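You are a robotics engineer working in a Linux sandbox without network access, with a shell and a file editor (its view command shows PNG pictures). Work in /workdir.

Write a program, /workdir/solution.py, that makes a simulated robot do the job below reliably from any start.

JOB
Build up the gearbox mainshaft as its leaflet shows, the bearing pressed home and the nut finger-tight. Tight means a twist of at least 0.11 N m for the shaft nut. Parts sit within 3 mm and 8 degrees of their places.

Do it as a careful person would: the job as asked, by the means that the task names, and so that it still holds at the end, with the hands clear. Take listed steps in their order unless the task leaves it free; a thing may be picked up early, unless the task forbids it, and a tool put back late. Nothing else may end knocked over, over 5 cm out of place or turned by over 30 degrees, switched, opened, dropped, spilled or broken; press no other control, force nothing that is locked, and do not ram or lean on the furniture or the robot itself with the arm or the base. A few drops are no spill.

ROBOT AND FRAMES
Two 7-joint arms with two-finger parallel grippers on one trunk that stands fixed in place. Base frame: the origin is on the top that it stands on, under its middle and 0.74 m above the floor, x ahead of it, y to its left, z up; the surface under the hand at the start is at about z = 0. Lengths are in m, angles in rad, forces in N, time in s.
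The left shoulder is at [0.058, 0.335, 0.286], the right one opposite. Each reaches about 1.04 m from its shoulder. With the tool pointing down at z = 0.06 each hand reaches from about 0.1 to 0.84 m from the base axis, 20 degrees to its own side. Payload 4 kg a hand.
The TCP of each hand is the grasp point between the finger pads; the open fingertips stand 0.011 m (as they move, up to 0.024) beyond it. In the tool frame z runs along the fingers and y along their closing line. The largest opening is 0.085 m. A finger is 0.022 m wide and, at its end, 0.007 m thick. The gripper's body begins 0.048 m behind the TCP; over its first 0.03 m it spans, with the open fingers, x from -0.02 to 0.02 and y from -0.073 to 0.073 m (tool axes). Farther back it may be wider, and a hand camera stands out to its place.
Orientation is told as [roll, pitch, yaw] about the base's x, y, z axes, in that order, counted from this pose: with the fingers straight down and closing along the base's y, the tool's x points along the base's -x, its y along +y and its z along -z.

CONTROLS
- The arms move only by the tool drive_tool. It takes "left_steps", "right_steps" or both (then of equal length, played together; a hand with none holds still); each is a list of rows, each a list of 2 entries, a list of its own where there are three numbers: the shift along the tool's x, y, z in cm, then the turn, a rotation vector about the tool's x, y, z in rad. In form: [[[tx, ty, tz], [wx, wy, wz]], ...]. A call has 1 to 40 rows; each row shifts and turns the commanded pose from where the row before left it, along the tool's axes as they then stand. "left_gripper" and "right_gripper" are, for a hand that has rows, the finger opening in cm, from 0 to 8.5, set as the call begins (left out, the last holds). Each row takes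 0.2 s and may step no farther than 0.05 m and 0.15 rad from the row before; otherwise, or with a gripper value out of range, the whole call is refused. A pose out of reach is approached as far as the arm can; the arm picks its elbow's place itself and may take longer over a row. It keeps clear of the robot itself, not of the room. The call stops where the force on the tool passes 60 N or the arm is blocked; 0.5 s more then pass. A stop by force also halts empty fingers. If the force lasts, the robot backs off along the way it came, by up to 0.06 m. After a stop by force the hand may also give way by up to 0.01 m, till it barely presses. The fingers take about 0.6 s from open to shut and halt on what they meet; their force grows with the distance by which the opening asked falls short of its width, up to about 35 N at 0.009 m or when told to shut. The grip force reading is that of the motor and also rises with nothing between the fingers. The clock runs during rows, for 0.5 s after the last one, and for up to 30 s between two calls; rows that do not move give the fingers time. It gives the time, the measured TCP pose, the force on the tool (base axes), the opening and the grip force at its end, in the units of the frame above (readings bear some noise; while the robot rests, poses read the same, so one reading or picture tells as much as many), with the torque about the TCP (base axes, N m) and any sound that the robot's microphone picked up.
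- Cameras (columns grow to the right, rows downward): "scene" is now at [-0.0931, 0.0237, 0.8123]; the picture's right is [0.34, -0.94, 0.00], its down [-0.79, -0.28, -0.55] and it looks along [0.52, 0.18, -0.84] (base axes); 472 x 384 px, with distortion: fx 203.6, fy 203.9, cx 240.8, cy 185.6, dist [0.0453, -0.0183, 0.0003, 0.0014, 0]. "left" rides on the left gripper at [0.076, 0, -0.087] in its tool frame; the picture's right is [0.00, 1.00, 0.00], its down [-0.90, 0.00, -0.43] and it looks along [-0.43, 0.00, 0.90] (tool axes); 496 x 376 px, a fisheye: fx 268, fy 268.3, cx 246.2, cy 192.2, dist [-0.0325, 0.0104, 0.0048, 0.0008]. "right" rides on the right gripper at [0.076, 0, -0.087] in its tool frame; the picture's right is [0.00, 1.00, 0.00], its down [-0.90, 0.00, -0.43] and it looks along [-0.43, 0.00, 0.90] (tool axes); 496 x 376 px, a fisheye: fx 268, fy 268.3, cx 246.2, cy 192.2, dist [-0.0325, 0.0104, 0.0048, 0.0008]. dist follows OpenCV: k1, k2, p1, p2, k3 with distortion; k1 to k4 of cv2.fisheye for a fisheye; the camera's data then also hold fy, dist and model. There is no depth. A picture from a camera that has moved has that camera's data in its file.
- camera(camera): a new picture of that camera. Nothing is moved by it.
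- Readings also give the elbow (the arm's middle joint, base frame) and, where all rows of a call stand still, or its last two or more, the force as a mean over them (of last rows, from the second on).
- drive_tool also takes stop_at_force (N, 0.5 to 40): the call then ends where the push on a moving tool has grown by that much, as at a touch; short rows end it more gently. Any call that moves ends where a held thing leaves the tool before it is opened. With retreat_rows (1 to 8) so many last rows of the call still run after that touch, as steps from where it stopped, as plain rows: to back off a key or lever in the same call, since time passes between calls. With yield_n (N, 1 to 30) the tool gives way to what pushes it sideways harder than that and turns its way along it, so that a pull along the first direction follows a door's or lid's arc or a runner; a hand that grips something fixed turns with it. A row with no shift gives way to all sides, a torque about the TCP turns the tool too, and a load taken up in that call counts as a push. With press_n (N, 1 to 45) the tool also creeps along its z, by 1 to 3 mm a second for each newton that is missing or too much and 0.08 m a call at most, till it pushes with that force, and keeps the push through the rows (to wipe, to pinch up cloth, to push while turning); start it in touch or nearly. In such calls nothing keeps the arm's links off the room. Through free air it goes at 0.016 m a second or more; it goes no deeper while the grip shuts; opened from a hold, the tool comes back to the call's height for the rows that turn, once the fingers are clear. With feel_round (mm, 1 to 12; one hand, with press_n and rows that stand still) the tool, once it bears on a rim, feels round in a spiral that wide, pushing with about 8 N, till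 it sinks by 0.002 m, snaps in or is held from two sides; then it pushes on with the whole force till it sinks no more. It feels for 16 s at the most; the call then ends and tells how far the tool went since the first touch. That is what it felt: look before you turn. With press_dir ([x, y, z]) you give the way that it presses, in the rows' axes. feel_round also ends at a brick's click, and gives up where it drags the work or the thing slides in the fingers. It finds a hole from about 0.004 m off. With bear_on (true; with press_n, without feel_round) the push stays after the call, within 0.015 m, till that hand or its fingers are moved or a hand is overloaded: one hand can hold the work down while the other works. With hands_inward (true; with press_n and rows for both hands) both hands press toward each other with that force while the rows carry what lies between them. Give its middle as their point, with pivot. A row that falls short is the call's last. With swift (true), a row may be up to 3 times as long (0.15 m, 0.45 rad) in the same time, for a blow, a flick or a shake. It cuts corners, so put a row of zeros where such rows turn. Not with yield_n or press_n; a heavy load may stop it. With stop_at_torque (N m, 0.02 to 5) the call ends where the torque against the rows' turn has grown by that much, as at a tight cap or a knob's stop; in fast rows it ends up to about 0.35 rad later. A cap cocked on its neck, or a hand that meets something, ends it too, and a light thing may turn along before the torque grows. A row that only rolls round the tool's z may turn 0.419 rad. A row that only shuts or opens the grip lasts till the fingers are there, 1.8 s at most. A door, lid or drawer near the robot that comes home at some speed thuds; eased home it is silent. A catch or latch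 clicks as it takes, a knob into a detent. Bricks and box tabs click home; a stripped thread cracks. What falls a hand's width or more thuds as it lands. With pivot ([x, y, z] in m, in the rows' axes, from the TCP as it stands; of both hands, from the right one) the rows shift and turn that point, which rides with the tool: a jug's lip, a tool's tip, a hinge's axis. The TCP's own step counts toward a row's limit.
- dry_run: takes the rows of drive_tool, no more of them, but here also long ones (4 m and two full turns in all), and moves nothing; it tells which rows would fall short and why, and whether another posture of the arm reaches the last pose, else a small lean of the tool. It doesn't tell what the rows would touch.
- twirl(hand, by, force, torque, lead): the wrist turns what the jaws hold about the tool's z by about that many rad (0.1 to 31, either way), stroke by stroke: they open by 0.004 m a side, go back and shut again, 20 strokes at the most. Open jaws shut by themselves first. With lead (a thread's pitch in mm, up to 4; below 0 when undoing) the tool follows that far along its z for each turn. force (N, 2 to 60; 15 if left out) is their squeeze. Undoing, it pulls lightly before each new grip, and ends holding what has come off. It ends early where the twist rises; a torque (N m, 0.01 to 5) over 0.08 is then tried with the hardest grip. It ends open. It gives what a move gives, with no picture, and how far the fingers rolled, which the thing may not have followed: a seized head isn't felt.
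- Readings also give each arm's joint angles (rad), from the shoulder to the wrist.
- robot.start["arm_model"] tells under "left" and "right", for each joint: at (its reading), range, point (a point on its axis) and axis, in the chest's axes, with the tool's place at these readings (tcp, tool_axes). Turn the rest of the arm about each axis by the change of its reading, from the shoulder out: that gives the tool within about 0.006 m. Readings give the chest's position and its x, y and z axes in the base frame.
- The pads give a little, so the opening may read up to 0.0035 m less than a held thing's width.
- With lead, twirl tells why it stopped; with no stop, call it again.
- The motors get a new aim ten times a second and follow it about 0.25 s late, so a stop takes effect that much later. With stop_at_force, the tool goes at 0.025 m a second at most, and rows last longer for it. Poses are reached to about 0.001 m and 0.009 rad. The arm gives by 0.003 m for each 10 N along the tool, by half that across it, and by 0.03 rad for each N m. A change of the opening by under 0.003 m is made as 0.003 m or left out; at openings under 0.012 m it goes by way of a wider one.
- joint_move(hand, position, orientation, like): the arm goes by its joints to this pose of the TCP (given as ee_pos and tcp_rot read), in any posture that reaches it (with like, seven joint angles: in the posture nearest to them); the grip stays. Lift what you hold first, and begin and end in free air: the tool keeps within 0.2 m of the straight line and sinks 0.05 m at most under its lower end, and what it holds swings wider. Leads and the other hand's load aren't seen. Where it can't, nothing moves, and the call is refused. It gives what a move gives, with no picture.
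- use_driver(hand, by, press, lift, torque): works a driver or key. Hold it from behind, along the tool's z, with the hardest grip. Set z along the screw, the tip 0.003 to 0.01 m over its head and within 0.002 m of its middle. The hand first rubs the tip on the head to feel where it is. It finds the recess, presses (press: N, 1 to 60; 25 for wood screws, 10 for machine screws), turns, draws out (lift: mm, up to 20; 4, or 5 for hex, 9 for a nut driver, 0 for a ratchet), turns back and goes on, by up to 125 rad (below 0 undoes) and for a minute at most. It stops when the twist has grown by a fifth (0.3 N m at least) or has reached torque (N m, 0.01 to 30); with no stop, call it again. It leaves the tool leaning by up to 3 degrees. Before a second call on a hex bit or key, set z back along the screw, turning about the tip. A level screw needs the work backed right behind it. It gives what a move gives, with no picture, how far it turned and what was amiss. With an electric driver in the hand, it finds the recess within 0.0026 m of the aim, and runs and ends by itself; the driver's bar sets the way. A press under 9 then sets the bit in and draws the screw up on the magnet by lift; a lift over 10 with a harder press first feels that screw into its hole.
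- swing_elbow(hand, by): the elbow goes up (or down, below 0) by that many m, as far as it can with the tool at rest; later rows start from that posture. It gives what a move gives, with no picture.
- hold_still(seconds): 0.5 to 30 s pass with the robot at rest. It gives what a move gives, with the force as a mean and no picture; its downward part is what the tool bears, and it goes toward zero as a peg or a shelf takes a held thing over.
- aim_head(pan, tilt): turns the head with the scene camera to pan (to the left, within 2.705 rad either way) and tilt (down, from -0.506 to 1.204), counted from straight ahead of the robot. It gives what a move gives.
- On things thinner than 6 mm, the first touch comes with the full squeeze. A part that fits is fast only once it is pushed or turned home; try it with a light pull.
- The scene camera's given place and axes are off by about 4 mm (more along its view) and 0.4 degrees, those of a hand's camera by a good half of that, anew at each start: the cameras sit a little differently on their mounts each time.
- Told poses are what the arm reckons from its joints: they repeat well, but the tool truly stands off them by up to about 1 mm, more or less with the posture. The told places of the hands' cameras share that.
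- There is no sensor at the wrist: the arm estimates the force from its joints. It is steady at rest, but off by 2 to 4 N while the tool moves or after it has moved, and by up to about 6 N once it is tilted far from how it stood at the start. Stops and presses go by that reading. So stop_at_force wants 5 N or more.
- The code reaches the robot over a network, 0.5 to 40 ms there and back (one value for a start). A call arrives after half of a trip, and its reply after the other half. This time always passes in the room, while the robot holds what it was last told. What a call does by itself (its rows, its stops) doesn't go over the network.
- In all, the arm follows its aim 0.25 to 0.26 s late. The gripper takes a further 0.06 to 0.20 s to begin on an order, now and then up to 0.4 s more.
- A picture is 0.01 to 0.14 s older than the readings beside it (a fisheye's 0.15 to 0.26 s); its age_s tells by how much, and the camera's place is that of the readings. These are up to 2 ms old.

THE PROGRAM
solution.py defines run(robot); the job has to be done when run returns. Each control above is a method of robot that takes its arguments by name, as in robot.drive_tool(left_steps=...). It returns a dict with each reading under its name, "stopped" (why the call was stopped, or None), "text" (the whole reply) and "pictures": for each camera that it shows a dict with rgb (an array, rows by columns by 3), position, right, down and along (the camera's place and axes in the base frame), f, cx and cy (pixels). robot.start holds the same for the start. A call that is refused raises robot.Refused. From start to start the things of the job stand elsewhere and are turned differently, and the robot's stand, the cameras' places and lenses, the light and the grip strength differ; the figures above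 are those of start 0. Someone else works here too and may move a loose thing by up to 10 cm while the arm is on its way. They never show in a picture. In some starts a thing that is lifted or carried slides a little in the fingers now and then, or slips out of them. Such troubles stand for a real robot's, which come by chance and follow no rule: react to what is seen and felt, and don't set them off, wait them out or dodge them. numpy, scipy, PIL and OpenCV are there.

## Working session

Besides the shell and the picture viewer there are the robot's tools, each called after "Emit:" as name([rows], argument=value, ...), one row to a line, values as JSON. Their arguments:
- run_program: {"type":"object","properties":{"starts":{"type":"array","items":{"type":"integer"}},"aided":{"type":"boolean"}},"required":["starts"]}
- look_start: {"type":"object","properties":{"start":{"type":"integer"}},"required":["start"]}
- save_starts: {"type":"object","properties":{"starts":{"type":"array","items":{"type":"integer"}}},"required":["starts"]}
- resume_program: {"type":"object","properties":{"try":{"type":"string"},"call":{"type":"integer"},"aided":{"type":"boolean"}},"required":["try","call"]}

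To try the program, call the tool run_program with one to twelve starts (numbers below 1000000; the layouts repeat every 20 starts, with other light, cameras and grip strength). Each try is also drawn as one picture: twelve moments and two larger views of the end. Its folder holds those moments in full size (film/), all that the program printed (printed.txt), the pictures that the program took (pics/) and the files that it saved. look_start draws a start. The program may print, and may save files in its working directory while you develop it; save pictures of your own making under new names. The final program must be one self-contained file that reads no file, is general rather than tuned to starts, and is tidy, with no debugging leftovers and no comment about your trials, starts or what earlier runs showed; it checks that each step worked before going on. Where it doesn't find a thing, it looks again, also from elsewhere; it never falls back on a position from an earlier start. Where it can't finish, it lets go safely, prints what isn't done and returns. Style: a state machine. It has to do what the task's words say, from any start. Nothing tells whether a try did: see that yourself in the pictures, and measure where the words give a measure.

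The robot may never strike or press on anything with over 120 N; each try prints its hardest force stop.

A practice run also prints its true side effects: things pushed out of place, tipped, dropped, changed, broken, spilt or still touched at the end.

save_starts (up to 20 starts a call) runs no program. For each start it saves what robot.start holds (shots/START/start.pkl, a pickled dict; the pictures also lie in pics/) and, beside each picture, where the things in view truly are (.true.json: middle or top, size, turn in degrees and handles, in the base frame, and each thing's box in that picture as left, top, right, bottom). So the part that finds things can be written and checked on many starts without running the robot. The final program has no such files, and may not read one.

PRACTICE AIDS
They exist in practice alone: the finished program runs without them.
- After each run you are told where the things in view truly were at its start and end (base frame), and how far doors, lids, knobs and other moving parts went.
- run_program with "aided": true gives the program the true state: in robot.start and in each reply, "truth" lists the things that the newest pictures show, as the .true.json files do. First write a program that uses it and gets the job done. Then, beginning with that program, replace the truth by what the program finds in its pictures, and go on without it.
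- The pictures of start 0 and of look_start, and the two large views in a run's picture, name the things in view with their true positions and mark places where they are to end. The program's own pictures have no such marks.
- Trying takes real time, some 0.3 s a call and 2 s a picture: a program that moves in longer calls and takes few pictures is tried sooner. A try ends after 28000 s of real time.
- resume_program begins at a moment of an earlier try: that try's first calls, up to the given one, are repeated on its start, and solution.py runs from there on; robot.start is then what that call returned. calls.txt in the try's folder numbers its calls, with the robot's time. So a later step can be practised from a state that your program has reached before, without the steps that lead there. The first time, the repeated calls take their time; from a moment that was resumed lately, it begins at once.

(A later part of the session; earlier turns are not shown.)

```bash
cd /workdir/dev; ls; cat build.sh; wc -l p*.py; ls ../runs | tail -20
```

```text
a1.py
a2.py
a3.py
a4.py
acc.pkl
b1.py
b2.py
b3.py
b4.py
b5.py
bak039
bak040
base.py
build.sh
c1.py
c2.py
c3.py
c4.py
c5.py
c6.py
c7.py
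c8.py
cal.pkl
close.pkl
dbg.py
ds.py
dsx.py
e1.py
e2.py
e3.py
ed.py
fd.pkl
fing.pkl
geo.py
good_029.py
good_032.py
good_041.py
hover.pkl
looks.pkl
looks0.pkl
looks2.pkl
mkclose.py
mont.py
obs.pkl
p0_head.py
p1_view.py
p2_kinds.py
p3_arm.py
p4_find.py
p5_plan.py
p6_job.py
pr.sh
prof.py
q1.py
q2.py
q3.py
q4.py
q5.py
rank.pkl
surv.pkl
t_data.py
t_drop.py
t_dry.py
t_el.py
t_feel.py
t_flip.py
t_hang.py
t_look.py
t_mech.py
t_mix.py
t_nut.py
t_nut2.py
t_odd.py
t_survey.py
t_throw.py
t_tw.py
t_under.py
v1.py
w1.py
w2.py
w3.py
w4.py
w5.py
x1.py
x2.py
x3.py
x4.py
x5.py
x6.py
x7.py
x8.py
x9.py
y1.py
y2.py
z1.py
z10.py
z11.py
z12.py
z13.py
z14.py
z15.py
z16.py
z17.py
z18.py
z19.py
z2.py
z20.py
z21.py
z22.py
z23.py
z3.py
z4.py
z5.py
z6.py
z7.py
z8.py
z9.py
zv.py
#!/bin/bash
cd /workdir/dev
if [ "$1" = final ]; then
  cat p0_head.py p1_view.py p2_kinds.py p4_find.py p3_arm.py p5_plan.py p6_job.py | grep -v '#DBG' | sed 's/^#FIN//' > ../solution.py
else
  cat p0_head.py dbg.py p1_view.py p2_kinds.py p4_find.py p3_arm.py p5_plan.py p6_job.py $1 > ../solution.py
fi
python3 -m py_compile ../solution.py && wc -l ../solution.py; python3 -m pyflakes ../solution.py 2>/dev/null
   70 p0_head.py
  114 p1_view.py
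  174 p2_kinds.py
  152 p3_arm.py
  295 p4_find.py
  128 p5_plan.py
  625 p6_job.py
    8 prof.py
 1566 total
044_start279
044_start283
045_start265
046_start255
046_start261
046_start263
046_start272
046_start283
047_start263
048_start261
048_start262
048_start263
048_start272
048_start283
049_start302
049_start303
049_start308
049_start314
049_start317
049_start319
```

```bash
cd /workdir; grep -v SLID runs/049_start314/debug.txt | tail -60 | cut -c1-220; cat runs/049_start314/printed.txt | tail
```

```text
     grasp left [0.388 0.586 0.028] heading 1.31 tilt 0.0  lean 0.0 cost 8.5
     from [0.368 0.513 0.062] cost 0.0 effort 0.784
     look merit 0.11 [0.391 0.592 0.002] tilt 0 err [158.1 313.9 -33.6] true tilt 169
     SETBACK something else lies there
[9 thrust collar] choose t=1058 real=858 pic=152 mem=432
[9 thrust collar] inspect t=1058 real=858 pic=152 mem=432
     grasp left [0.202 0.627 0.033] heading 1.33 tilt -0.6  lean 0.3 cost 17.8
     from [0.275 0.617 0.064] cost 0.0 effort 1.235
     look merit 0.08 [0.201 0.64  0.011] tilt 36 err [-31.9 362.4 -24.7] true tilt 169
     SETBACK something else lies there
[9 thrust collar] choose t=1067 real=863 pic=153 mem=432
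[9 thrust collar] inspect t=1067 real=863 pic=153 mem=432
     grasp left [0.358 0.078 0.04 ] heading -2.88 tilt 0.0  lean 0.0 cost 3.3
     from [0.378 0.151 0.074] cost 0.0 effort 1.067
     look merit 0.24 [0.358 0.077 0.021] tilt 36 err [  93.  -173.1  -40. ] true tilt 0
     SETBACK something else lies there
[9 thrust collar] survey t=1082 real=871 pic=154 mem=432
     stand [0.266 0.251 0.196] -0.029 0.473 [0.256 0.251 0.   ] [0.14  0.271]
[9 thrust collar] choose t=1110 real=892 pic=162 mem=432
     candidates [(0.09, 1.0), (0.07, 1.0), 0.05, 0.03, 0.03]
[9 thrust collar] inspect t=1110 real=894 pic=162 mem=432
     none playable 0
     SETBACK out of reach
[9 thrust collar] choose t=1110 real=895 pic=162 mem=432
[9 thrust collar] inspect t=1110 real=895 pic=162 mem=432
     grasp left [0.131 0.202 0.04 ] heading -1.23 tilt -0.6  lean 0.58 cost 10.8
     from [0.169 0.17  0.21 ] cost 0.0 effort 3.446
     look merit 0.14 [0.129 0.209 0.027] tilt 67 err [-104.1  -69.1   -9.2] true tilt 169
[9 thrust collar] approach t=1130 real=904 pic=163 mem=432
     none playable 0
     SETBACK out of this hand's reach
[9 thrust collar] inspect t=1130 real=904 pic=163 mem=432
     none playable 0
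     SETBACK out of reach
[9 thrust collar] choose t=1130 real=904 pic=163 mem=432
[9 thrust collar] inspect t=1130 real=904 pic=163 mem=432
     grasp left [0.429 0.31  0.034] heading -0.08 tilt 0.6  lean 0.11 cost 95.7
     from [0.351 0.309 0.074] cost 0.8 effort 3.206
     look merit -0.22 [0.423 0.306 0.01 ] tilt 32 err [158.3  55.7 -50.5] true tilt 0
     SETBACK something else lies there
[9 thrust collar] survey t=1139 real=911 pic=164 mem=432
     ! [0.522 0.565 0.365]  ['left hand out of reach, approached as far as the arm can: row 19 (row 19: joint 1 at its end (1 is at the shoulder); short by 0.006 m and 0.017 rad)']
     ! [0.522 0.566 0.366]  ['left hand out of reach, approached as far as the arm can: row 2 (row 2: joint 1 at its end (1 is at the shoulder); short by 0.034 m and 0.035 rad)']
     ! [0.522 0.567 0.365]  ['left hand out of reach, approached as far as the arm can: row 2 (row 2: joint 1 at its end (1 is at the shoulder); short by 0.034 m and 0.035 rad)']
     unwind left [0.522 0.567 0.365] [-3.063, -0.834, -1.484, 1.096, -1.011, 1.895, 0.379]
     unwound [0.279 0.851 0.38 ] [-1.145, 0.663, 0.091, 0.675, -0.061, 1.806, 0.033] None
     stand [0.265 0.25  0.196] 0.015 0.525 [0.255 0.251 0.   ] [0.27 0.14]
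[9 thrust collar] choose t=1176 real=934 pic=172 mem=450
     candidates [0.04, 0.33, 0.02, 0.01, -0.02]
[9 thrust collar] inspect t=1176 real=937 pic=172 mem=450
     none playable 0
     SETBACK out of reach
[9 thrust collar] choose t=1176 real=938 pic=172 mem=450
[9 thrust collar] inspect t=1176 real=938 pic=172 mem=450
     grasp left [0.358 0.423 0.038] heading 1.05 tilt 0.0  lean 0.0 cost 3.6
     from [0.32  0.358 0.072] cost 0.0 effort 0.784
     look merit 0.22 [0.362 0.42  0.023] tilt 37 err [129.2 142.3 -12.9] true tilt 169
     SETBACK something else lies there
[9 thrust collar] give_up t=1192 real=944 pic=173 mem=450
     lowest elbows [0.5928, 0.6029, 0.6089, 0.619, 0.621, 0.626]
3 thrust co x 1; 5 thrust co x 2; 6 bronze bu x 1; 7 black gea x 2; 8 small spl x 1; Not done: thrust collar, ball bearing, seal sleeve, shaft nut
```

```bash
cd /workdir/dev && ./build.sh final && awk 'length>120' ../solution.py; grep -n 'say(\|ELBOW.append\|DBG\|truth\|open(' ../solution.py; cp ../solution.py good_050.py; diff good_041.py good_050.py | wc -l; sed -n 1,330p ../solution.py
```

```text
1522 ../solution.py
133
"""Builds up the gearbox mainshaft as its leaflet shows."""
from collections import namedtuple
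from contextlib import suppress
from copy import copy
from functools import cached_property
from itertools import product

import cv2
import numpy as np
from scipy.spatial.transform import Rotation

UP = np.array([0.0, 0.0, 1.0])
TOOL_AT_REST = np.diag([-1.0, 1.0, -1.0])
HAND_CAMERA = np.array([0.076, 0.0, -0.087])
HAND_CAMERA_AXES = np.array([[0.0, 1.0, 0.0], [-0.9026, 0.0, -0.4305], [-0.4305, 0.0, 0.9026]]).T
WRIST_TO_TCP = 0.309
MAT_TOP, PLATE_TOP, SHAFT_TOP, TALLEST = 0.012, 0.03, 0.196, 0.27
CARRY_HEIGHT, LOWEST_OVER_SHAFT, LOWEST_ELBOW, FARTHEST_BEHIND_MAT = 0.25, 0.153, 0.42, 0.3
WIDE_OPEN, PRESS_OPENING = 0.085, 0.019
NUT_PITCH, NUT_TURN, NUT_TWIST = 1.5, 37.0, 0.25
LYING, STEEPEST_LEANS = 0.35, (-0.85, 1.0)
MAT_TINT = (-0.32, -0.21)
BARRED, EDGE_UNIT = 500, 4096


def unit(v):
    return v / np.linalg.norm(v)


def apart(a, b):
    """The distance of places as seen from above."""
    return np.linalg.norm(a[..., :2] - b[..., :2], axis=-1)


def wrap(angle, period=2 * np.pi):
    return (angle + period / 2) % period - period / 2


def rotation(vector):
    return Rotation.from_rotvec(vector).as_matrix()


def rotation_vector(matrix):
    return Rotation.from_matrix(matrix).as_rotvec()


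def swing(start, end):
    """The shortest rotation vector that takes one direction to another."""
    axis = np.cross(start, end)
    size = np.linalg.norm(axis)
    return axis * np.arctan2(size, start @ end) / max(size, 1e-12)


def tool_axes(heading, tilt=0.0):
    """Fingers down, camera toward heading; tilt swings the fingers to the camera's side."""
    return rotation(UP * heading) @ np.diag([1.0, -1.0, -1.0]) @ rotation([0.0, tilt, 0.0])


def split_axes(axes):
    """The heading of a tool's camera, and the swing of its fingers from straight down."""
    lean = swing(-UP, axes[:, 2])
    x = rotation(-lean) @ axes[:, 0]
    return np.arctan2(x[1], x[0]), lean


def fingertip(opening):
    """How far the fingertips stand beyond the TCP."""
    return np.sqrt(0.0567 ** 2 - (opening / 2 - 0.0055) ** 2) - 0.0323


def sample(image, pixels):
    """Reads an image at any array of (column, row); outside it reads 0."""
    flat = pixels.reshape(-1, 2).astype(np.float32)
    padded = np.concatenate([flat, np.zeros((-len(flat) % 1024, 2), np.float32)]).reshape(-1, 1024, 2)
    values = cv2.remap(image, padded, None, cv2.INTER_LINEAR).reshape((-1,) + image.shape[2:])
    return values[:len(flat)].reshape(pixels.shape[:-1] + image.shape[2:])


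def blur(image, sigma):
    return cv2.GaussianBlur(image, (0, 0), sigma)


def disc(radius):
    span = np.arange(-int(radius), int(radius) + 1)
    return (np.hypot(span, span[:, None]) <= radius + 0.3).astype(np.uint8)


def largest_patch(mask):
    count, labels = cv2.connectedComponents(np.uint8(mask))
    return labels == 1 + np.argmax(np.bincount(labels.ravel(), minlength=count + 1)[1:])


def tint(rgb):
    """Redness and blueness against green, and brightness, all as logarithms."""
    red, green, blue = np.moveaxis(np.log(rgb + 4), -1, 0)
    return np.stack([red - green, blue - green, (red + green + blue) / 3], -1)


def camera_axes(picture):
    left, _, right = np.linalg.svd(np.array([picture["right"], picture["down"], picture["along"]], float).T)
    return left @ right


class View:
    """A picture with its camera's geometry; tool is the pose of the hand that carries the camera."""

    def __init__(self, picture, origin, axes, tool=None):
        self.rgb = np.asarray(picture["rgb"], np.float32)
        self.origin, self.axes, self.tool = np.asarray(origin, float), axes, tool
        self.focus = np.float32([picture["f"], picture["fy"]])
        self.middle = np.float32([picture["cx"], picture["cy"]])
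        self.lens, self.fisheye = [float(k) for k in picture["dist"]], picture["model"] == "fisheye"

    def project(self, points):
        local = (points - self.origin).astype(np.float32) @ self.axes.astype(np.float32)
        off = np.sqrt(local[..., 0] ** 2 + local[..., 1] ** 2) + 1e-9
        k = self.lens
        if self.fisheye:
            angle = np.arctan2(off, local[..., 2])
            square = angle ** 2
            radius = angle * (1 + square * (k[0] + square * (k[1] + square * (k[2] + square * k[3]))))
        else:
            slope = np.minimum(off / np.maximum(local[..., 2], 1e-6), 1.7)
            radius = slope * (1 + slope ** 2 * (k[0] + slope ** 2 * k[1]))
        return local[..., :2] * (radius / off)[..., None] * self.focus + self.middle

    def from_hand(self):
        """The same view, told in the axes of the tool."""
        view, (position, axes) = copy(self), self.tool
        view.origin, view.axes = (self.origin - position) @ axes, axes.T @ self.axes
        return view

    def shows(self, points):
        """Whether points lie well inside the picture and not behind the open gripper."""
        inside = np.abs(self.project(points) - self.middle) < (225, 168)
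        position, axes = self.tool
        eye, ray = (self.origin - position) @ axes, (points - self.origin) @ axes
        crossing = eye + ray * ((0.011 - eye[0]) / np.minimum(ray[..., :1], -1e-6))
        hidden = (crossing[..., 2] < 0.02) & (np.abs(crossing[..., 1]) > 0.027) | (crossing[..., 2] < -0.022)
        return inside.all(-1) & ~hidden

    @cached_property
    def edges(self):
        """Strength and doubled direction of the colour edges at twice the picture's size: sharp and blurred."""
        image = blur(cv2.resize(np.sqrt(self.rgb + 8), None, fx=2, fy=2, interpolation=cv2.INTER_CUBIC), 1.0)
        across, down = cv2.Sobel(image, cv2.CV_32F, 1, 0), cv2.Sobel(image, cv2.CV_32F, 0, 1)
        xx, yy, xy = (np.einsum("ijk,ijk->ij", a, b) for a, b in ((across, across), (down, down), (across, down)))
        energy = xx + yy
        scale = 0.3 * energy + blur(energy, 4) + 6 * np.median(energy[::4, ::4]) + 1e-3
        sharp = np.dstack([xx - yy, 2 * xy]) * (EDGE_UNIT / scale[..., None])
        return np.int16(sharp), np.int16(blur(sharp, 1.6))

    def follows(self, lines, coarse=False):
        """How well each piece of these polylines runs along an edge: near 1 on one, below 0 across one."""
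        pixels = 2 * self.project(lines) + 0.5
        step = np.diff(pixels, axis=-2)
        edge = sample(self.edges[coarse], pixels[..., :-1, :] + step / 2) / np.float32(EDGE_UNIT)
        x, y = step[..., 0], step[..., 1]
        return np.tanh((edge[..., 0] * (y * y - x * x) - 2 * edge[..., 1] * x * y) / (x * x + y * y + 1e-6))

    @cached_property
    def ground(self):
        """Three layers: where the picture shows bare mat or bench, where bare mat, and how bright the ground is."""
        colour = tint(blur(self.rgb, 0.8))
        red, blue, light = np.moveaxis(colour, -1, 0)
        lit, masks = light > np.percentile(light, 75) - 1.1, []
        green = lit & (red < -0.2) & (blue < 0.05)
        cast = np.median(colour[green, :2], 0) - MAT_TINT if green.sum() > 2000 else 0.0
        wooden = lit & (np.abs(colour[..., :2] - cast - (0.25, -0.5)) < (0.2, 0.3)).all(-1)
        for guess, spread in ((green, (0.13, 0.12)), (wooden, (0.12, 0.19))):
            usual = np.median(colour[guess], 0) if guess.sum() > 2000 else np.full(3, 9.0)
            mask = fitting = lit & (np.hypot((red - usual[0]) / spread[0], (blue - usual[1]) / spread[1]) < 1)
            for _ in range(2):
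                share = fitting.astype(np.float32)
                level = blur(light * share, 9) / (blur(share, 9) + 1e-3)
                fitting = mask & (light - level > -0.24) & (light - level < 0.2)
            fitting = cv2.morphologyEx(fitting.astype(np.uint8), cv2.MORPH_OPEN, disc(2))
            _, labels, sizes, _ = cv2.connectedComponentsWithStats(fitting, connectivity=4)
            masks.append(fitting * (sizes[labels, cv2.CC_STAT_AREA] > 1500))
        bare = np.float32(masks[0] | masks[1])
        weight = bare + np.float32(1e-3)
        return np.dstack([bare, masks[0], blur(light * weight, 20) / blur(weight, 20)]).astype(np.float32)


def pairwise(items):
    return zip(items, items[1:])


def ring(radius, z=0.0, count=24):
    """A closed polyline round the z axis; the radius is a number or a function of the angle."""
    angle = np.linspace(0, 2 * np.pi, count + 1)
    radius = radius(angle) if callable(radius) else radius
    return np.stack([radius * np.cos(angle), radius * np.sin(angle), z + 0 * angle], -1)


def circle(radius, depth=0.0, weight=1.0):
    """A rim, in mm: its exact line, a line that holds at any turn, and the weights of the two."""
    return ring(radius, -depth, 48), ring(radius, -depth, 20), weight, weight


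def toothed(root, tip, teeth, depth=0.0, weight=1.0, narrow=0.0):
    def radius(angle):
        return middle + (tip - middle) * np.clip(30 / teeth * (np.cos(teeth * angle) - narrow), -1, 1)

    middle = (root + tip) / 2
    exact = ring(radius, -depth, max(6 * teeth, 96))
    return exact, ring(middle, -depth, 36), weight, weight * (-0.7 if tip - root > 2 else 1)


def hexagon(flats):
    exact = ring(lambda a: flats / 2 / np.cos(a % (np.pi / 3) - np.pi / 6), 0, 48)
    return exact, ring(0.52 * flats, 0, 20), 1.0, 1.0


def edge(start, end):
    line = np.linspace(start, end, 12)[1:-1]
    return line, line, 1.0, 1.0


class Outline:
    """Rims strung into one polyline, with a weight for each piece of it."""

    def __init__(self, rims):
        self.lines, self.weights = [], []
        self.main_rims = [rim[0] / 1000 for rim in rims if rim[2] >= 1]
        for coarse in (0, 1):
            lines = [rim[coarse] for rim in rims]
            weights = np.concatenate([np.r_[np.full(len(line) - 1, rim[2 + coarse] / (len(line) - 1)), 0]
                                      for line, rim in zip(lines, rims)])[:-1]
            self.lines.append(np.vstack(lines) / 1000)
            self.weights.append(weights / np.abs(weights).sum())

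    def match(self, views, tops, axes, coarse=False):
        """The mean match over the views, for each of many poses."""
        axes, matches = np.broadcast_to(axes, (len(tops), 3, 3)), []
        for batch in (slice(first, first + 200) for first in range(0, len(tops), 200)):
            lines = tops[batch, None] + self.lines[coarse] @ np.swapaxes(axes[batch], 1, 2)
            matches.append(np.mean([view.follows(lines, coarse) @ self.weights[coarse] for view in views], 0))
        return np.concatenate(matches)

    def unevenness(self, views, top, axes):
        """How far the match of the weakest main rim falls below that of them all."""
        matches = [np.mean([view.follows(top + rim @ axes.T) for view in views]) for rim in self.main_rims]
        return np.mean(matches) - min(matches)


class Kind:
    """A kind of part. Sizes are given in mm; its poses are those of the middle of its top face.

    face is a radius at which that face shows its colour, least the merit that a close look has to reach,
    period the turn (degrees) after which it looks the same, perch how high it may lie on its like,
    bite how far the fingers take it from the top, sides from how many sides they can,
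    drums its cylinders (radius, depth from, depth to).
    """

    def __init__(self, name, radius, height, face, colour, least, rims,
                 period=0, perch=0, bite=13, sides=24, drums=None):
        self.name, self.radius, self.height, self.face = name, radius / 1000, height / 1000, face / 1000
        self.outline, self.period, self.colour, self.sides = Outline(rims), np.radians(period), colour, sides
        self.least, self.perch, self.bite = least, perch / 1000, min(bite, height - 1) / 1000
        self.drums = np.array(drums or [(radius, 0, height)]) / 1000
        self.grip, self.opening = 2 * self.drums[0, 0], 2 * self.radius + 0.013
        widening, length = (self.drums[-1] - self.drums[0])[:2]
        self.lying_tilt = np.pi / 2 + np.arctan2(widening, length)
        rims = [(radius, depth) for radius, *depths in self.drums for depth in depths]
        self.hull = np.vstack([ring(r - 0.002, -depth, 12)[1:] for r, depth in rims + [(self.face, self.height)]])
        self.body = np.vstack([ring(r - 0.003, -depth, 12)[1:] for r, depth in rims])

    @cached_property
    def lengthwise(self):
        """The part on its side, as it is to fingers that close on its two ends."""
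        half, radius = 500 * self.height, 1000 * self.radius
        return Kind(self.name, half, 2 * radius, half, self.colour, 0.0, [circle(half)], bite=radius + 3, sides=2)

    def see_through(self, views, tops, axes):
        """The share of bare ground that shows where the part would be; yellow metal may pass for the bench's wood."""
        points = tops[:, None] + self.body @ np.swapaxes(axes, -1, -2)
        layer = int(self.colour in (GOLD, BRONZE))
        return np.mean([sample(view.ground, view.project(points))[..., layer] for view in views], (0, 2))

    def match_lying(self, views, tops, axes, coarse):
        """The match of a part on its side: the ends and flanks of its drums have to show, and its teeth as stripes."""
        axis, half_ring, scores = axes[:, None, :, 2], ring(1.0, count=20)[:11], []
        for view, (radius, *depths) in product(views, self.drums):
            side = np.cross(axis, tops[:, None] - view.origin)
            side /= np.linalg.norm(side, axis=-1, keepdims=True)
            near_half = half_ring[:, :1] * side + half_ring[:, 1:2] * np.cross(axis, side)
            arcs = tops[:, None] + radius * near_half - np.linspace(*depths, 6)[:, None, None, None] * axis
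            ends = view.follows(arcs[[0, -1]], coarse).mean(2)
            stripes = view.follows(np.moveaxis(arcs, 0, 2), coarse).mean(2).T
            rims = np.vstack([ends, stripes[[0, -1]]])
            scores.append(0.6 * rims.mean(0, keepdims=True) + 0.7 * stripes[1:-1].mean(0) if self in SPLINED else rims)
        scores = np.reshape(scores, (len(views), -1, len(tops))).mean(0)
        return (scores.mean(0) + scores.min(0)) / 2


STEEL, BRASS, GOLD, BRONZE, RED = (0.01, -0.05), (0.05, -0.16), (0.13, -0.32), (0.12, -0.45), (0.72, -0.08)
SPLINES, DOGS = toothed(8.8, 10.3, 6), toothed(14.5, 17.4, 6, 0, 0.8, narrow=0.28)
COLLAR = Kind("thrust collar", 16, 6, 13.5, STEEL, 0.34, [circle(10.8), circle(16)], perch=7)
BUSH = Kind("bronze bush", 13, 15, 11.7, BRONZE, 0.2, [circle(10.6), circle(12.8), circle(13, 15, 0.4)])
GOLDEN = Kind("large golden gear", 29, 14, 20, GOLD, 0.25,
              [circle(13.3, 0, 0.3), circle(15), circle(18.3, 0, 0.3), circle(22.2, 0, 0.5), toothed(25.6, 29.5, 27)],
              period=360 / 27)
BLACK = Kind("black gear", 26, 14, 16, STEEL, 0.25,
             [circle(13.3, 1, 0.3), circle(15), circle(17.8, 0, 0.4), circle(19.2, 0, 0.4), toothed(22.4, 26.2, 24)],
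             period=15)
DOUBLE = Kind("double sliding gear", 25, 34, 12.4, STEEL, 0.0,
              [SPLINES, DOGS, toothed(17.6, 20.8, 18, 4, 0.6), toothed(21.5, 25.2, 22, 20)],
              period=180, drums=[(20.7, 4, 14), (24.7, 20, 30)])
UPTURNED_DOUBLE = Kind("double sliding gear", 25, 34, 12.4, STEEL, 0.0,
                       [SPLINES, DOGS, toothed(21.5, 25.2, 22, 4, 1.6)],
                       period=180, drums=[(24.7, 4, 14), (20.7, 20, 30)])
SMALL = Kind("small splined gear", 19, 14, 13, STEEL, 0.4, [SPLINES, toothed(15.3, 19.3, 16)], period=180)
BEARING = Kind("ball bearing", 21, 11, 14.3, RED, 0.3, [circle(7.7), circle(10.9), circle(17.6), circle(21.1)])
SLEEVE = Kind("seal sleeve", 11.5, 10, 9.6, STEEL, 0.25,
              [circle(6, 0, -0.3), circle(8.1), circle(11.4), circle(11.5, 10, 0.4)])
NUT = Kind("shaft nut", 12, 11, 8.8, BRASS, 0.33, [circle(6.3), circle(7.3, 0, 0.3), hexagon(21.6)],
           period=60, bite=7, sides=6)
UPTURNED_NUT = copy(NUT)
SPLINED, UPTURNED = (DOUBLE, SMALL), (UPTURNED_DOUBLE, UPTURNED_NUT)
OTHER_WAY_UP = {DOUBLE: UPTURNED_DOUBLE, NUT: UPTURNED_NUT, UPTURNED_NUT: NUT}
TIP = Outline([circle(6), circle(7.5, 14, 0.5), circle(6, 14, 0.25)])
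PLATE = Outline([edge(*ends) for ends in pairwise(ring(52 * 2 ** 0.5, -170, 8)[[1, 3, 5, 7, 1]])])
PAD = np.array([[8.95, 50.5, 0.6], [8.95, 50.6, 9.6], [8.95, 42.5, 9.6], [-10.15, 42.5, 9.6], [-10.15, 42.25, -18.4]])
OPEN_PADS = Outline([edge(*ends) for side in (-1, 1) for ends in pairwise(PAD * [1, side, 1])])


def climb(merit, start, spread, rounds=8, count=90):
    """The values near start with the most merit; merit takes many rows of values at once."""
    random, free = np.random.default_rng(0), np.array(spread) > 0
```

Emit:
run_program(starts=[320,321,322,323,324,325,326])

```text
start 320: the program ran to its end; ended at 1307 s after 807 calls; force stops 0; side effects: none; picture: runs/050_start320/film.png
truly, at the start (base frame, m): thrust collar middle [0.46, 0.485, 0.022], turned -90.0 degrees; bronze bush middle [0.522, 0.426, 0.008], turned 58.0 degrees; large golden gear middle [0.368, 0.401, 0.019], turned -160.0 degrees; thrust collar middle [0.378, 0.475, 0.015], turned -94.0 degrees; double sliding gear middle [0.245, 0.312, 0.029], turned 92.0 degrees; thrust collar middle [0.445, 0.163, 0.015], turned -79.0 degrees; bronze bush middle [0.377, -0.068, 0.008], turned 41.0 degrees; black gear middle [0.381, 0.065, 0.019], turned -11.0 degrees; small splined gear middle [0.454, 0.229, 0.019], turned -95.0 degrees; thrust collar middle [0.459, 0.014, 0.022], turned -94.0 degrees; seal sleeve middle [0.217, 0.224, 0.017], turned 89.0 degrees; ball bearing middle [0.25, 0.152, 0.018], turned -57.0 degrees; shaft nut middle [0.274, 0.221, 0.018], turned 153.0 degrees; burnt armature middle [0.44, -0.104, 0.06], turned -90.0 degrees; spark plug middle [0.487, 0.592, 0.048], turned -90.0 degrees; new armature middle [0.44, -0.176, 0.06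], turned -90.0 degrees
truly, at the end (base frame, m): large golden gear middle [0.364, 0.25, 0.071], turned -168.0 degrees; double sliding gear middle [0.365, 0.25, 0.102], turned 150.0 degrees; thrust collar middle [0.364, 0.25, 0.082], turned 135.0 degrees; black gear middle [0.366, 0.251, 0.132], turned -1.0 degrees; small splined gear middle [0.365, 0.25, 0.147], turned -31.0 degrees; thrust collar middle [0.365, 0.25, 0.157], turned -94.0 degrees; seal sleeve middle [0.217, 0.224, 0.017], turned 89.0 degrees; ball bearing middle [0.365, 0.25, 0.167], turned -147.0 degrees; shaft nut middle [0.274, 0.221, 0.018], turned 153.0 degrees; starter case middle [0.355, -0.335, 0.071], turned -90.0 degrees; new armature middle [0.44, -0.176, 0.06], turned -90.0 degrees; starter motor leaflet middle [0.659, -0.335, 0.133], turned -90.0 degrees; cam carrier middle [0.355, 0.69, 0.009], turned -90.0 degrees; burnt armature middle [0.44, -0.104, 0.06], turned -90.0 degrees; brush plate middle [0.295, -0.205, 0.006], turned -90.0 degrees; armature stand middle [0.44, -0.14, 0.015], turned -90.0 degrees
seal sleeve: something else lies there
seal sleeve: something else lies there
seal sleeve: the grip is not as wide as the part
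seal sleeve: something else lies there
seal sleeve: something else lies there
seal sleeve: the grip is not as wide as the part
seal sleeve: something else lies there
seal sleeve: something else lies there
seal sleeve: has been moved
seal sleeve: the grip is not as wide as the part
seal sleeve: something else lies there
seal sleeve: the grip is not as wide as the part
seal sleeve: something else lies there
seal sleeve: something else lies there
seal sleeve: the grip is not as wide as the part
seal sleeve: something else lies there
seal sleeve: something else lies there
seal sleeve: the grip is not as wide as the part
seal sleeve: has been moved
seal sleeve: something else lies there
seal sleeve: the grip is not as wide as the part
seal sleeve: something else lies there
seal sleeve: something else lies there
seal sleeve: something else lies there
seal sleeve: something else lies there
Not done: seal sleeve, shaft nut

start 321: the program ran to its end; ended at 1501 s after 941 calls; force stops 0; side effects: none; picture: runs/050_start321/film.png
truly, at the start (base frame, m): thrust collar middle [0.36, 0.485, 0.022], turned -90.0 degrees; bronze bush middle [0.149, 0.363, 0.02], turned 39.0 degrees; large golden gear middle [0.25, 0.41, 0.019], turned -118.0 degrees; thrust collar middle [0.36, 0.423, 0.022], turned -90.0 degrees; double sliding gear middle [0.094, 0.43, 0.02], turned -2.0 degrees; thrust collar middle [0.308, 0.122, 0.015], turned -119.0 degrees; bronze bush middle [0.126, 0.183, 0.02], turned 77.0 degrees; black gear middle [0.159, 0.073, 0.019], turned 131.0 degrees; small splined gear middle [0.279, 0.057, 0.019], turned 155.0 degrees; thrust collar middle [0.36, 0.015, 0.022], turned -90.0 degrees; seal sleeve middle [0.336, 0.34,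 0.017], turned 161.0 degrees; ball bearing middle [0.145, 0.292, 0.018], turned -167.0 degrees; shaft nut middle [0.533, 0.027, 0.006], turned -117.0 degrees; spark plug middle [0.387, 0.592, 0.048], turned -90.0 degrees; dowel pin middle [0.387, 0.63, 0.021], turned -90.0 degrees; dowel pin middle [0.387, 0.668, 0.021], turned -90.0 degrees
truly, at the end (base frame, m): thrust collar middle [0.265, 0.25, 0.082], turned -45.0 degrees; large golden gear middle [0.265, 0.251, 0.071], turned 174.0 degrees; double sliding gear middle [0.265, 0.25, 0.102], turned -151.0 degrees; black gear middle [0.265, 0.25, 0.132], turned -163.0 degrees; small splined gear middle [0.265, 0.25, 0.147], turned 149.0 degrees; thrust collar middle [0.265, 0.25, 0.157], turned -90.0 degrees; seal sleeve middle [0.265, 0.25, 0.178], turned 162.0 degrees; ball bearing middle [0.265, 0.25, 0.167], turned -76.0 degrees; shaft nut middle [0.533, 0.027, 0.006], turned -117.0 degrees; starter motor leaflet middle [0.559, -0.335, 0.133], turned -90.0 degrees; new armature middle [0.34, -0.176, 0.06], turned -90.0 degrees; starter case middle [0.255, -0.335, 0.071], turned -90.0 degrees; cam carrier middle [0.255, 0.69, 0.009], turned -90.0 degrees; cylinder head leaflet middle [0.559, 0.83, 0.133], turned -90.0 degrees; burnt armature middle [0.34, -0.104, 0.06], turned -90.0 degrees; cam carrier middle [0.255, 0.638, 0.009], turned -90.0 degrees
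ball bearing: a finger met something
shaft nut: has been moved
shaft nut: has been moved
shaft nut: something else lies there
shaft nut: something else lies there
shaft nut: something else lies there
shaft nut: has been moved
shaft nut: something else lies there
shaft nut: something else lies there
shaft nut: something else lies there
shaft nut: something else lies there
shaft nut: something else lies there
shaft nut: out of reach
shaft nut: something else lies there
shaft nut: something else lies there
shaft nut: has been moved
shaft nut: out of reach
shaft nut: something else lies there
shaft nut: something else lies there
shaft nut: has been moved
shaft nut: something else lies there
shaft nut: has been moved
shaft nut: something else lies there
shaft nut: something else lies there
shaft nut: something else lies there
shaft nut: something else lies there
Not done: shaft nut

start 322: the program ran to its end; ended at 1343 s after 843 calls; force stops 0; side effects: none; picture: runs/050_start322/film.png
truly, at the start (base frame, m): thrust collar middle [0.385, 0.229, 0.015], turned -98.0 degrees; bronze bush middle [0.511, -0.203, 0.008], turned -94.0 degrees; large golden gear middle [0.354, 0.137, 0.019], turned -69.0 degrees; thrust collar middle [0.46, 0.173, 0.022], turned -90.0 degrees; double sliding gear middle [0.287, -0.192, 0.029], turned 77.0 degrees; thrust collar middle [0.361, -0.222, 0.015], turned -69.0 degrees; bronze bush middle [0.47, -0.07, 0.02], turned 97.0 degrees; black gear middle [0.384, -0.125, 0.019], turned -128.0 degrees; small splined gear middle [0.52, 0.115, 0.007], turned -9.0 degrees; thrust collar middle [0.46, -0.235, 0.022], turned -90.0 degrees; seal sleeve middle [0.268, 0.149, 0.017], turned -53.0 degrees;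 ball bearing middle [0.11, 0.052, 0.006], turned 126.0 degrees; shaft nut middle [0.484, 0.046, 0.018], turned -50.0 degrees; gearbox mainshaft middle [0.365, 0.0, 0.104], turned -90.0 degrees; burnt armature middle [0.44, -0.354, 0.06], turned -90.0 degrees; spark plug middle [0.487, 0.342, 0.048], turned -90.0 degrees
truly, at the end (base frame, m): large golden gear middle [0.366, 0.0, 0.071], turned -66.0 degrees; double sliding gear middle [0.365, 0.0, 0.102], turned 151.0 degrees; black gear middle [0.365, 0.001, 0.132], turned -134.0 degrees; small splined gear middle [0.365, 0.0, 0.147], turned 150.0 degrees; thrust collar middle [0.365, 0.0, 0.157], turned -45.0 degrees; seal sleeve middle [0.268, 0.149, 0.017], turned -53.0 degrees; ball bearing middle [0.324, 0.019, 0.051], turned 88.0 degrees; shaft nut middle [0.484, 0.046, 0.018], turned -50.0 degrees; starter case middle [0.355, -0.585, 0.071], turned -90.0 degrees; new armature middle [0.44, -0.426, 0.06], turned -90.0 degrees; brush plate middle [0.295, -0.455, 0.006], turned -90.0 degrees; cam carrier middle [0.355, 0.44, 0.009], turned -90.0 degrees; blue inlet camshaft middle [0.452, 0.785, 0.034], turned -90.0 degrees; burnt armature middle [0.44, -0.354, 0.06], turned -90.0 degrees; end cover middle [0.295, -0.36, 0.014], turned -90.0 degrees; cam carrier middle [0.355, 0.388, 0.009], turned -90.0 degrees
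double sliding gear: slipped out of the fingers
double sliding gear: slipped out of the fingers
ball bearing: slipped out of the fingers
ball bearing: something else lies there
ball bearing: something else lies there
ball bearing: something else lies there
ball bearing: something else lies there
ball bearing: something else lies there
ball bearing: something else lies there
ball bearing: something else lies there
ball bearing: something else lies there
ball bearing: something else lies there
ball bearing: something else lies there
ball bearing: something else lies there
ball bearing: something else lies there
ball bearing: something else lies there
ball bearing: something else lies there
ball bearing: something else lies there
ball bearing: something else lies there
ball bearing: something else lies there
ball bearing: something else lies there
ball bearing: something else lies there
ball bearing: something else lies there
ball bearing: something else lies there
ball bearing: something else lies there
ball bearing: something else lies there
ball bearing: something else lies there
Not done: ball bearing, seal sleeve, shaft nut

start 323: the program ran to its end; ended at 1334 s after 810 calls; force stops 0; side effects: none; picture: runs/050_start323/film.png
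truly, at the start (base frame, m): thrust collar middle [0.358, 0.244, 0.015], turned -104.0 degrees; bronze bush middle [0.291, -0.085, 0.02], turned 156.0 degrees; large golden gear middle [0.194, 0.139, 0.019], turned -151.0 degrees; thrust collar middle [0.41, 0.223, 0.022], turned -90.0 degrees; double sliding gear middle [0.278, 0.34, 0.02], turned 5.0 degrees; thrust collar middle [0.358, -0.163, 0.015], turned -93.0 degrees; bronze bush middle [0.373, -0.054, 0.02], turned -53.0 degrees; black gear middle [0.143, -0.046, 0.014], turned -88.0 degrees; small splined gear middle [0.293, 0.185, 0.019], turned 47.0 degrees; thrust collar middle [0.41, -0.185, 0.022], turned -90.0 degrees; seal sleeve middle [0.297, -0.163, 0.017], turned -133.0 degrees; ball bearing middle [0.217, 0.261, 0.018], turned -148.0 degrees; shaft nut middle [0.313, -0.294, 0.006], turned 170.0 degrees; burnt armature middle [0.39, -0.304, 0.06], turned -90.0 degrees; mainshaft leaflet middle [0.571, -0.001, 0.133], turned -90.0 degrees; new armature middle [0.39, -0.376, 0.06], turned -90.0 degrees
truly, at the end (base frame, m): large golden gear middle [0.312, 0.064, 0.071], turned 132.0 degrees; double sliding gear middle [0.313, 0.065, 0.102], turned 151.0 degrees; thrust collar middle [0.313, 0.064, 0.082], turned -97.0 degrees; black gear middle [0.312, 0.064, 0.132], turned -102.0 degrees; ball bearing middle [0.313, 0.064, 0.167], turned 135.0 degrees; shaft nut middle [0.313, 0.064, 0.188], turned -120.0 degrees; starter case middle [0.305, -0.535, 0.071], turned -90.0 degrees; new armature middle [0.39, -0.376, 0.06], turned -90.0 degrees; cam carrier middle [0.305, 0.49, 0.009], turned -90.0 degrees; brush plate middle [0.245, -0.405, 0.006], turned -90.0 degrees; blue inlet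 camshaft middle [0.402, 0.835, 0.034], turned -90.0 degrees; burnt armature middle [0.39, -0.304, 0.06], turned -90.0 degrees; starter motor leaflet middle [0.609, -0.535, 0.133], turned -90.0 degrees; cam carrier middle [0.305, 0.438, 0.009], turned -90.0 degrees; dowel pin middle [0.437, 0.468, 0.021], turned -90.0 degrees; cylinder head leaflet middle [0.608, 0.63, 0.133], turned -90.0 degrees
large golden gear: something else lies there
double sliding gear: something else lies there
double sliding gear: slipped out over the shaft
thrust collar: the shaft's tip is not where it was
thrust collar: something else lies there
thrust collar: slipped out of the fingers
shaft nut: slipped out of the fingers
The mainshaft is built up.

start 324: the program ran to its end; ended at 1301 s after 805 calls; force stops 0; side effects: none; picture: runs/050_start324/film.png
truly, at the start (base frame, m): thrust collar middle [0.264, 0.404, 0.015], turned -126.0 degrees; bronze bush middle [0.418, 0.401, 0.008], turned 45.0 degrees; large golden gear middle [0.187, 0.505, 0.019], turned 165.0 degrees; thrust collar middle [0.263, 0.469, 0.015], turned -80.0 degrees; double sliding gear middle [0.381, 0.329, 0.029], turned -134.0 degrees; thrust collar middle [0.36, 0.127, 0.022], turned -90.0 degrees; bronze bush middle [0.2, 0.412, 0.02], turned 32.0 degrees; black gear middle [0.283, 0.155, 0.019], turned -10.0 degrees; small splined gear middle [0.175, 0.102, 0.019], turned 3.0 degrees; thrust collar middle [0.36, 0.065, 0.022], turned -90.0 degrees; seal sleeve middle [0.345, 0.216, 0.017], turned 52.0 degrees; ball bearing middle [0.107, 0.417, 0.014], turned 163.0 degrees; shaft nut middle [0.191, 0.199, 0.018], turned -162.0 degrees; burnt armature middle [0.34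, -0.054, 0.06], turned -90.0 degrees; new armature middle [0.34, -0.126, 0.06], turned -90.0 degrees; armature stand middle [0.34, -0.09, 0.015], turned -90.0 degrees
truly, at the end (base frame, m): thrust collar middle [0.267, 0.301, 0.082], turned 46.0 degrees; large golden gear middle [0.267, 0.301, 0.071], turned 168.0 degrees; double sliding gear middle [0.268, 0.302, 0.102], turned -32.0 degrees; thrust collar middle [0.267, 0.302, 0.157], turned -135.0 degrees; black gear middle [0.268, 0.302, 0.132], turned -89.0 degrees; small splined gear middle [0.268, 0.302, 0.147], turned 29.0 degrees; seal sleeve middle [0.268, 0.301, 0.178], turned 21.0 degrees; ball bearing middle [0.268, 0.301, 0.167], turned 55.0 degrees; shaft nut middle [0.268, 0.301, 0.188], turned -120.0 degrees; starter motor leaflet middle [0.559, -0.285, 0.133], turned -90.0 degrees; new armature middle [0.34, -0.126, 0.06], turned -90.0 degrees; starter case middle [0.255, -0.285, 0.071], turned -90.0 degrees; cam carrier middle [0.255, 0.74, 0.009], turned -90.0 degrees; burnt armature middle [0.34, -0.054, 0.06], turned -90.0 degrees; cam carrier middle [0.255, 0.688, 0.009], turned -90.0 degrees; cylinder head leaflet middle [0.559, 0.88, 0.133], turned -90.0 degrees
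thrust collar: has been moved
thrust collar: slipped out of the fingers
thrust collar: slipped out of the fingers
seal sleeve: something else lies there
The mainshaft is built up.

start 325: the program ran to its end; ended at 933 s after 553 calls; force stops 0; side effects: none; picture: runs/050_start325/film.png
truly, at the start (base frame, m): thrust collar middle [0.262, 0.487, 0.015], turned -112.0 degrees; bronze bush middle [0.342, 0.193, 0.02], turned 116.0 degrees; large golden gear middle [0.139, 0.516, 0.019], turned -93.0 degrees; thrust collar middle [0.36, 0.473, 0.022], turned -90.0 degrees; double sliding gear middle [0.31, 0.594, 0.022], turned 3.0 degrees; thrust collar middle [0.36, 0.127, 0.022], turned -90.0 degrees; bronze bush middle [0.156, 0.051, 0.02], turned -14.0 degrees; black gear middle [0.232, 0.123, 0.019], turned 71.0 degrees; small splined gear middle [0.223, 0.411, 0.019], turned 77.0 degrees; thrust collar middle [0.315, 0.067, 0.015], turned -84.0 degrees; seal sleeve middle [0.493, 0.01, 0.005], turned -159.0 degrees; ball bearing middle [0.373, 0.379, 0.018], turned -130.0 degrees; shaft nut middle [0.153, 0.372, 0.018], turned -27.0 degrees; burnt armature middle [0.34, -0.054, 0.06], turned -90.0 degrees; new armature middle [0.34, -0.126, 0.06], turned -90.0 degrees; spark plug middle [0.387, 0.642, 0.048], turned -90.0 degrees
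truly, at the end (base frame, m): large golden gear middle [0.264, 0.3, 0.071], turned -147.0 degrees; double sliding gear middle [0.265, 0.3, 0.102], turned 149.0 degrees; thrust collar middle [0.265, 0.3, 0.082], turned -75.0 degrees; black gear middle [0.265, 0.299, 0.132], turned 140.0 degrees; small splined gear middle [0.265, 0.3, 0.147], turned -151.0 degrees; thrust collar middle [0.265, 0.3, 0.157], turned -143.0 degrees; seal sleeve middle [0.265, 0.3, 0.178], turned -84.0 degrees; ball bearing middle [0.265, 0.3, 0.167], turned -106.0 degrees; shaft nut middle [0.265, 0.3, 0.188], turned -60.0 degrees; starter motor leaflet middle [0.559, -0.285, 0.133], turned -90.0 degrees; new armature middle [0.34, -0.126, 0.06], turned -90.0 degrees; starter case middle [0.255, -0.285, 0.071], turned -90.0 degrees; cam carrier middle [0.255, 0.74, 0.009], turned -90.0 degrees; burnt armature middle [0.34, -0.054, 0.06], turned -90.0 degrees; cam carrier middle [0.255, 0.688, 0.009], turned -90.0 degrees; cylinder head leaflet middle [0.558, 0.88, 0.133], turned -90.0 degrees
bronze bush: something else lies there
double sliding gear: something else lies there
seal sleeve: something else lies there
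The mainshaft is built up.

start 326: the program ran to its end; ended at 942 s after 547 calls; force stops 0; side effects: none; picture: runs/050_start326/film.png
truly, at the start (base frame, m): thrust collar middle [0.35, 0.409, 0.015], turned -83.0 degrees; bronze bush middle [0.332, 0.508, 0.008], turned 6.0 degrees; large golden gear middle [0.329, 0.338, 0.019], turned 159.0 degrees; thrust collar middle [0.41, 0.373, 0.022], turned -90.0 degrees; double sliding gear middle [0.387, 0.085, 0.029], turned -91.0 degrees; thrust collar middle [0.356, 0.004, 0.015], turned -54.0 degrees; bronze bush middle [0.469, 0.06, 0.008], turned -156.0 degrees; black gear middle [0.149, 0.153, 0.015], turned 153.0 degrees; small splined gear middle [0.151, 0.022, 0.014], turned 30.0 degrees; thrust collar middle [0.41, -0.035, 0.022], turned -90.0 degrees; seal sleeve middle [0.475, 0.347, 0.005], turned -50.0 degrees; ball bearing middle [0.189, 0.289, 0.018], turned -149.0 degrees; shaft nut middle [0.252, 0.022, 0.018], turned -83.0 degrees; spark plug middle [0.437, 0.542, 0.048], turned -90.0 degrees; dowel pin middle [0.437, 0.58, 0.021], turned -90.0 degrees; carrier nut middle [0.36, 0.53, 0.006], turned -90.0 degrees
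truly, at the end (base frame, m): large golden gear middle [0.315, 0.201, 0.071], turned 165.0 degrees; thrust collar middle [0.315, 0.2, 0.082], turned -91.0 degrees; double sliding gear middle [0.315, 0.2, 0.102], turned -30.0 degrees; thrust collar middle [0.315, 0.2, 0.157], turned 20.0 degrees; black gear middle [0.315, 0.199, 0.132], turned 105.0 degrees; small splined gear middle [0.315, 0.2, 0.147], turned 148.0 degrees; seal sleeve middle [0.315, 0.2, 0.178], turned 86.0 degrees; ball bearing middle [0.315, 0.2, 0.167], turned -148.0 degrees; shaft nut middle [0.315, 0.2, 0.188], turned -61.0 degrees; starter case middle [0.305, -0.385, 0.071], turned -90.0 degrees; starter motor leaflet middle [0.609, -0.385, 0.133], turned -90.0 degrees; new armature middle [0.39, -0.226, 0.06], turned -90.0 degrees; cam carrier middle [0.305, 0.64, 0.009], turned -90.0 degrees; blue inlet camshaft middle [0.402, 0.985, 0.034], turned -90.0 degrees; burnt armature middle [0.39, -0.154, 0.06], turned -90.0 degrees; cam carrier middle [0.305, 0.588, 0.009], turned -90.0 degrees
The mainshaft is built up.
```

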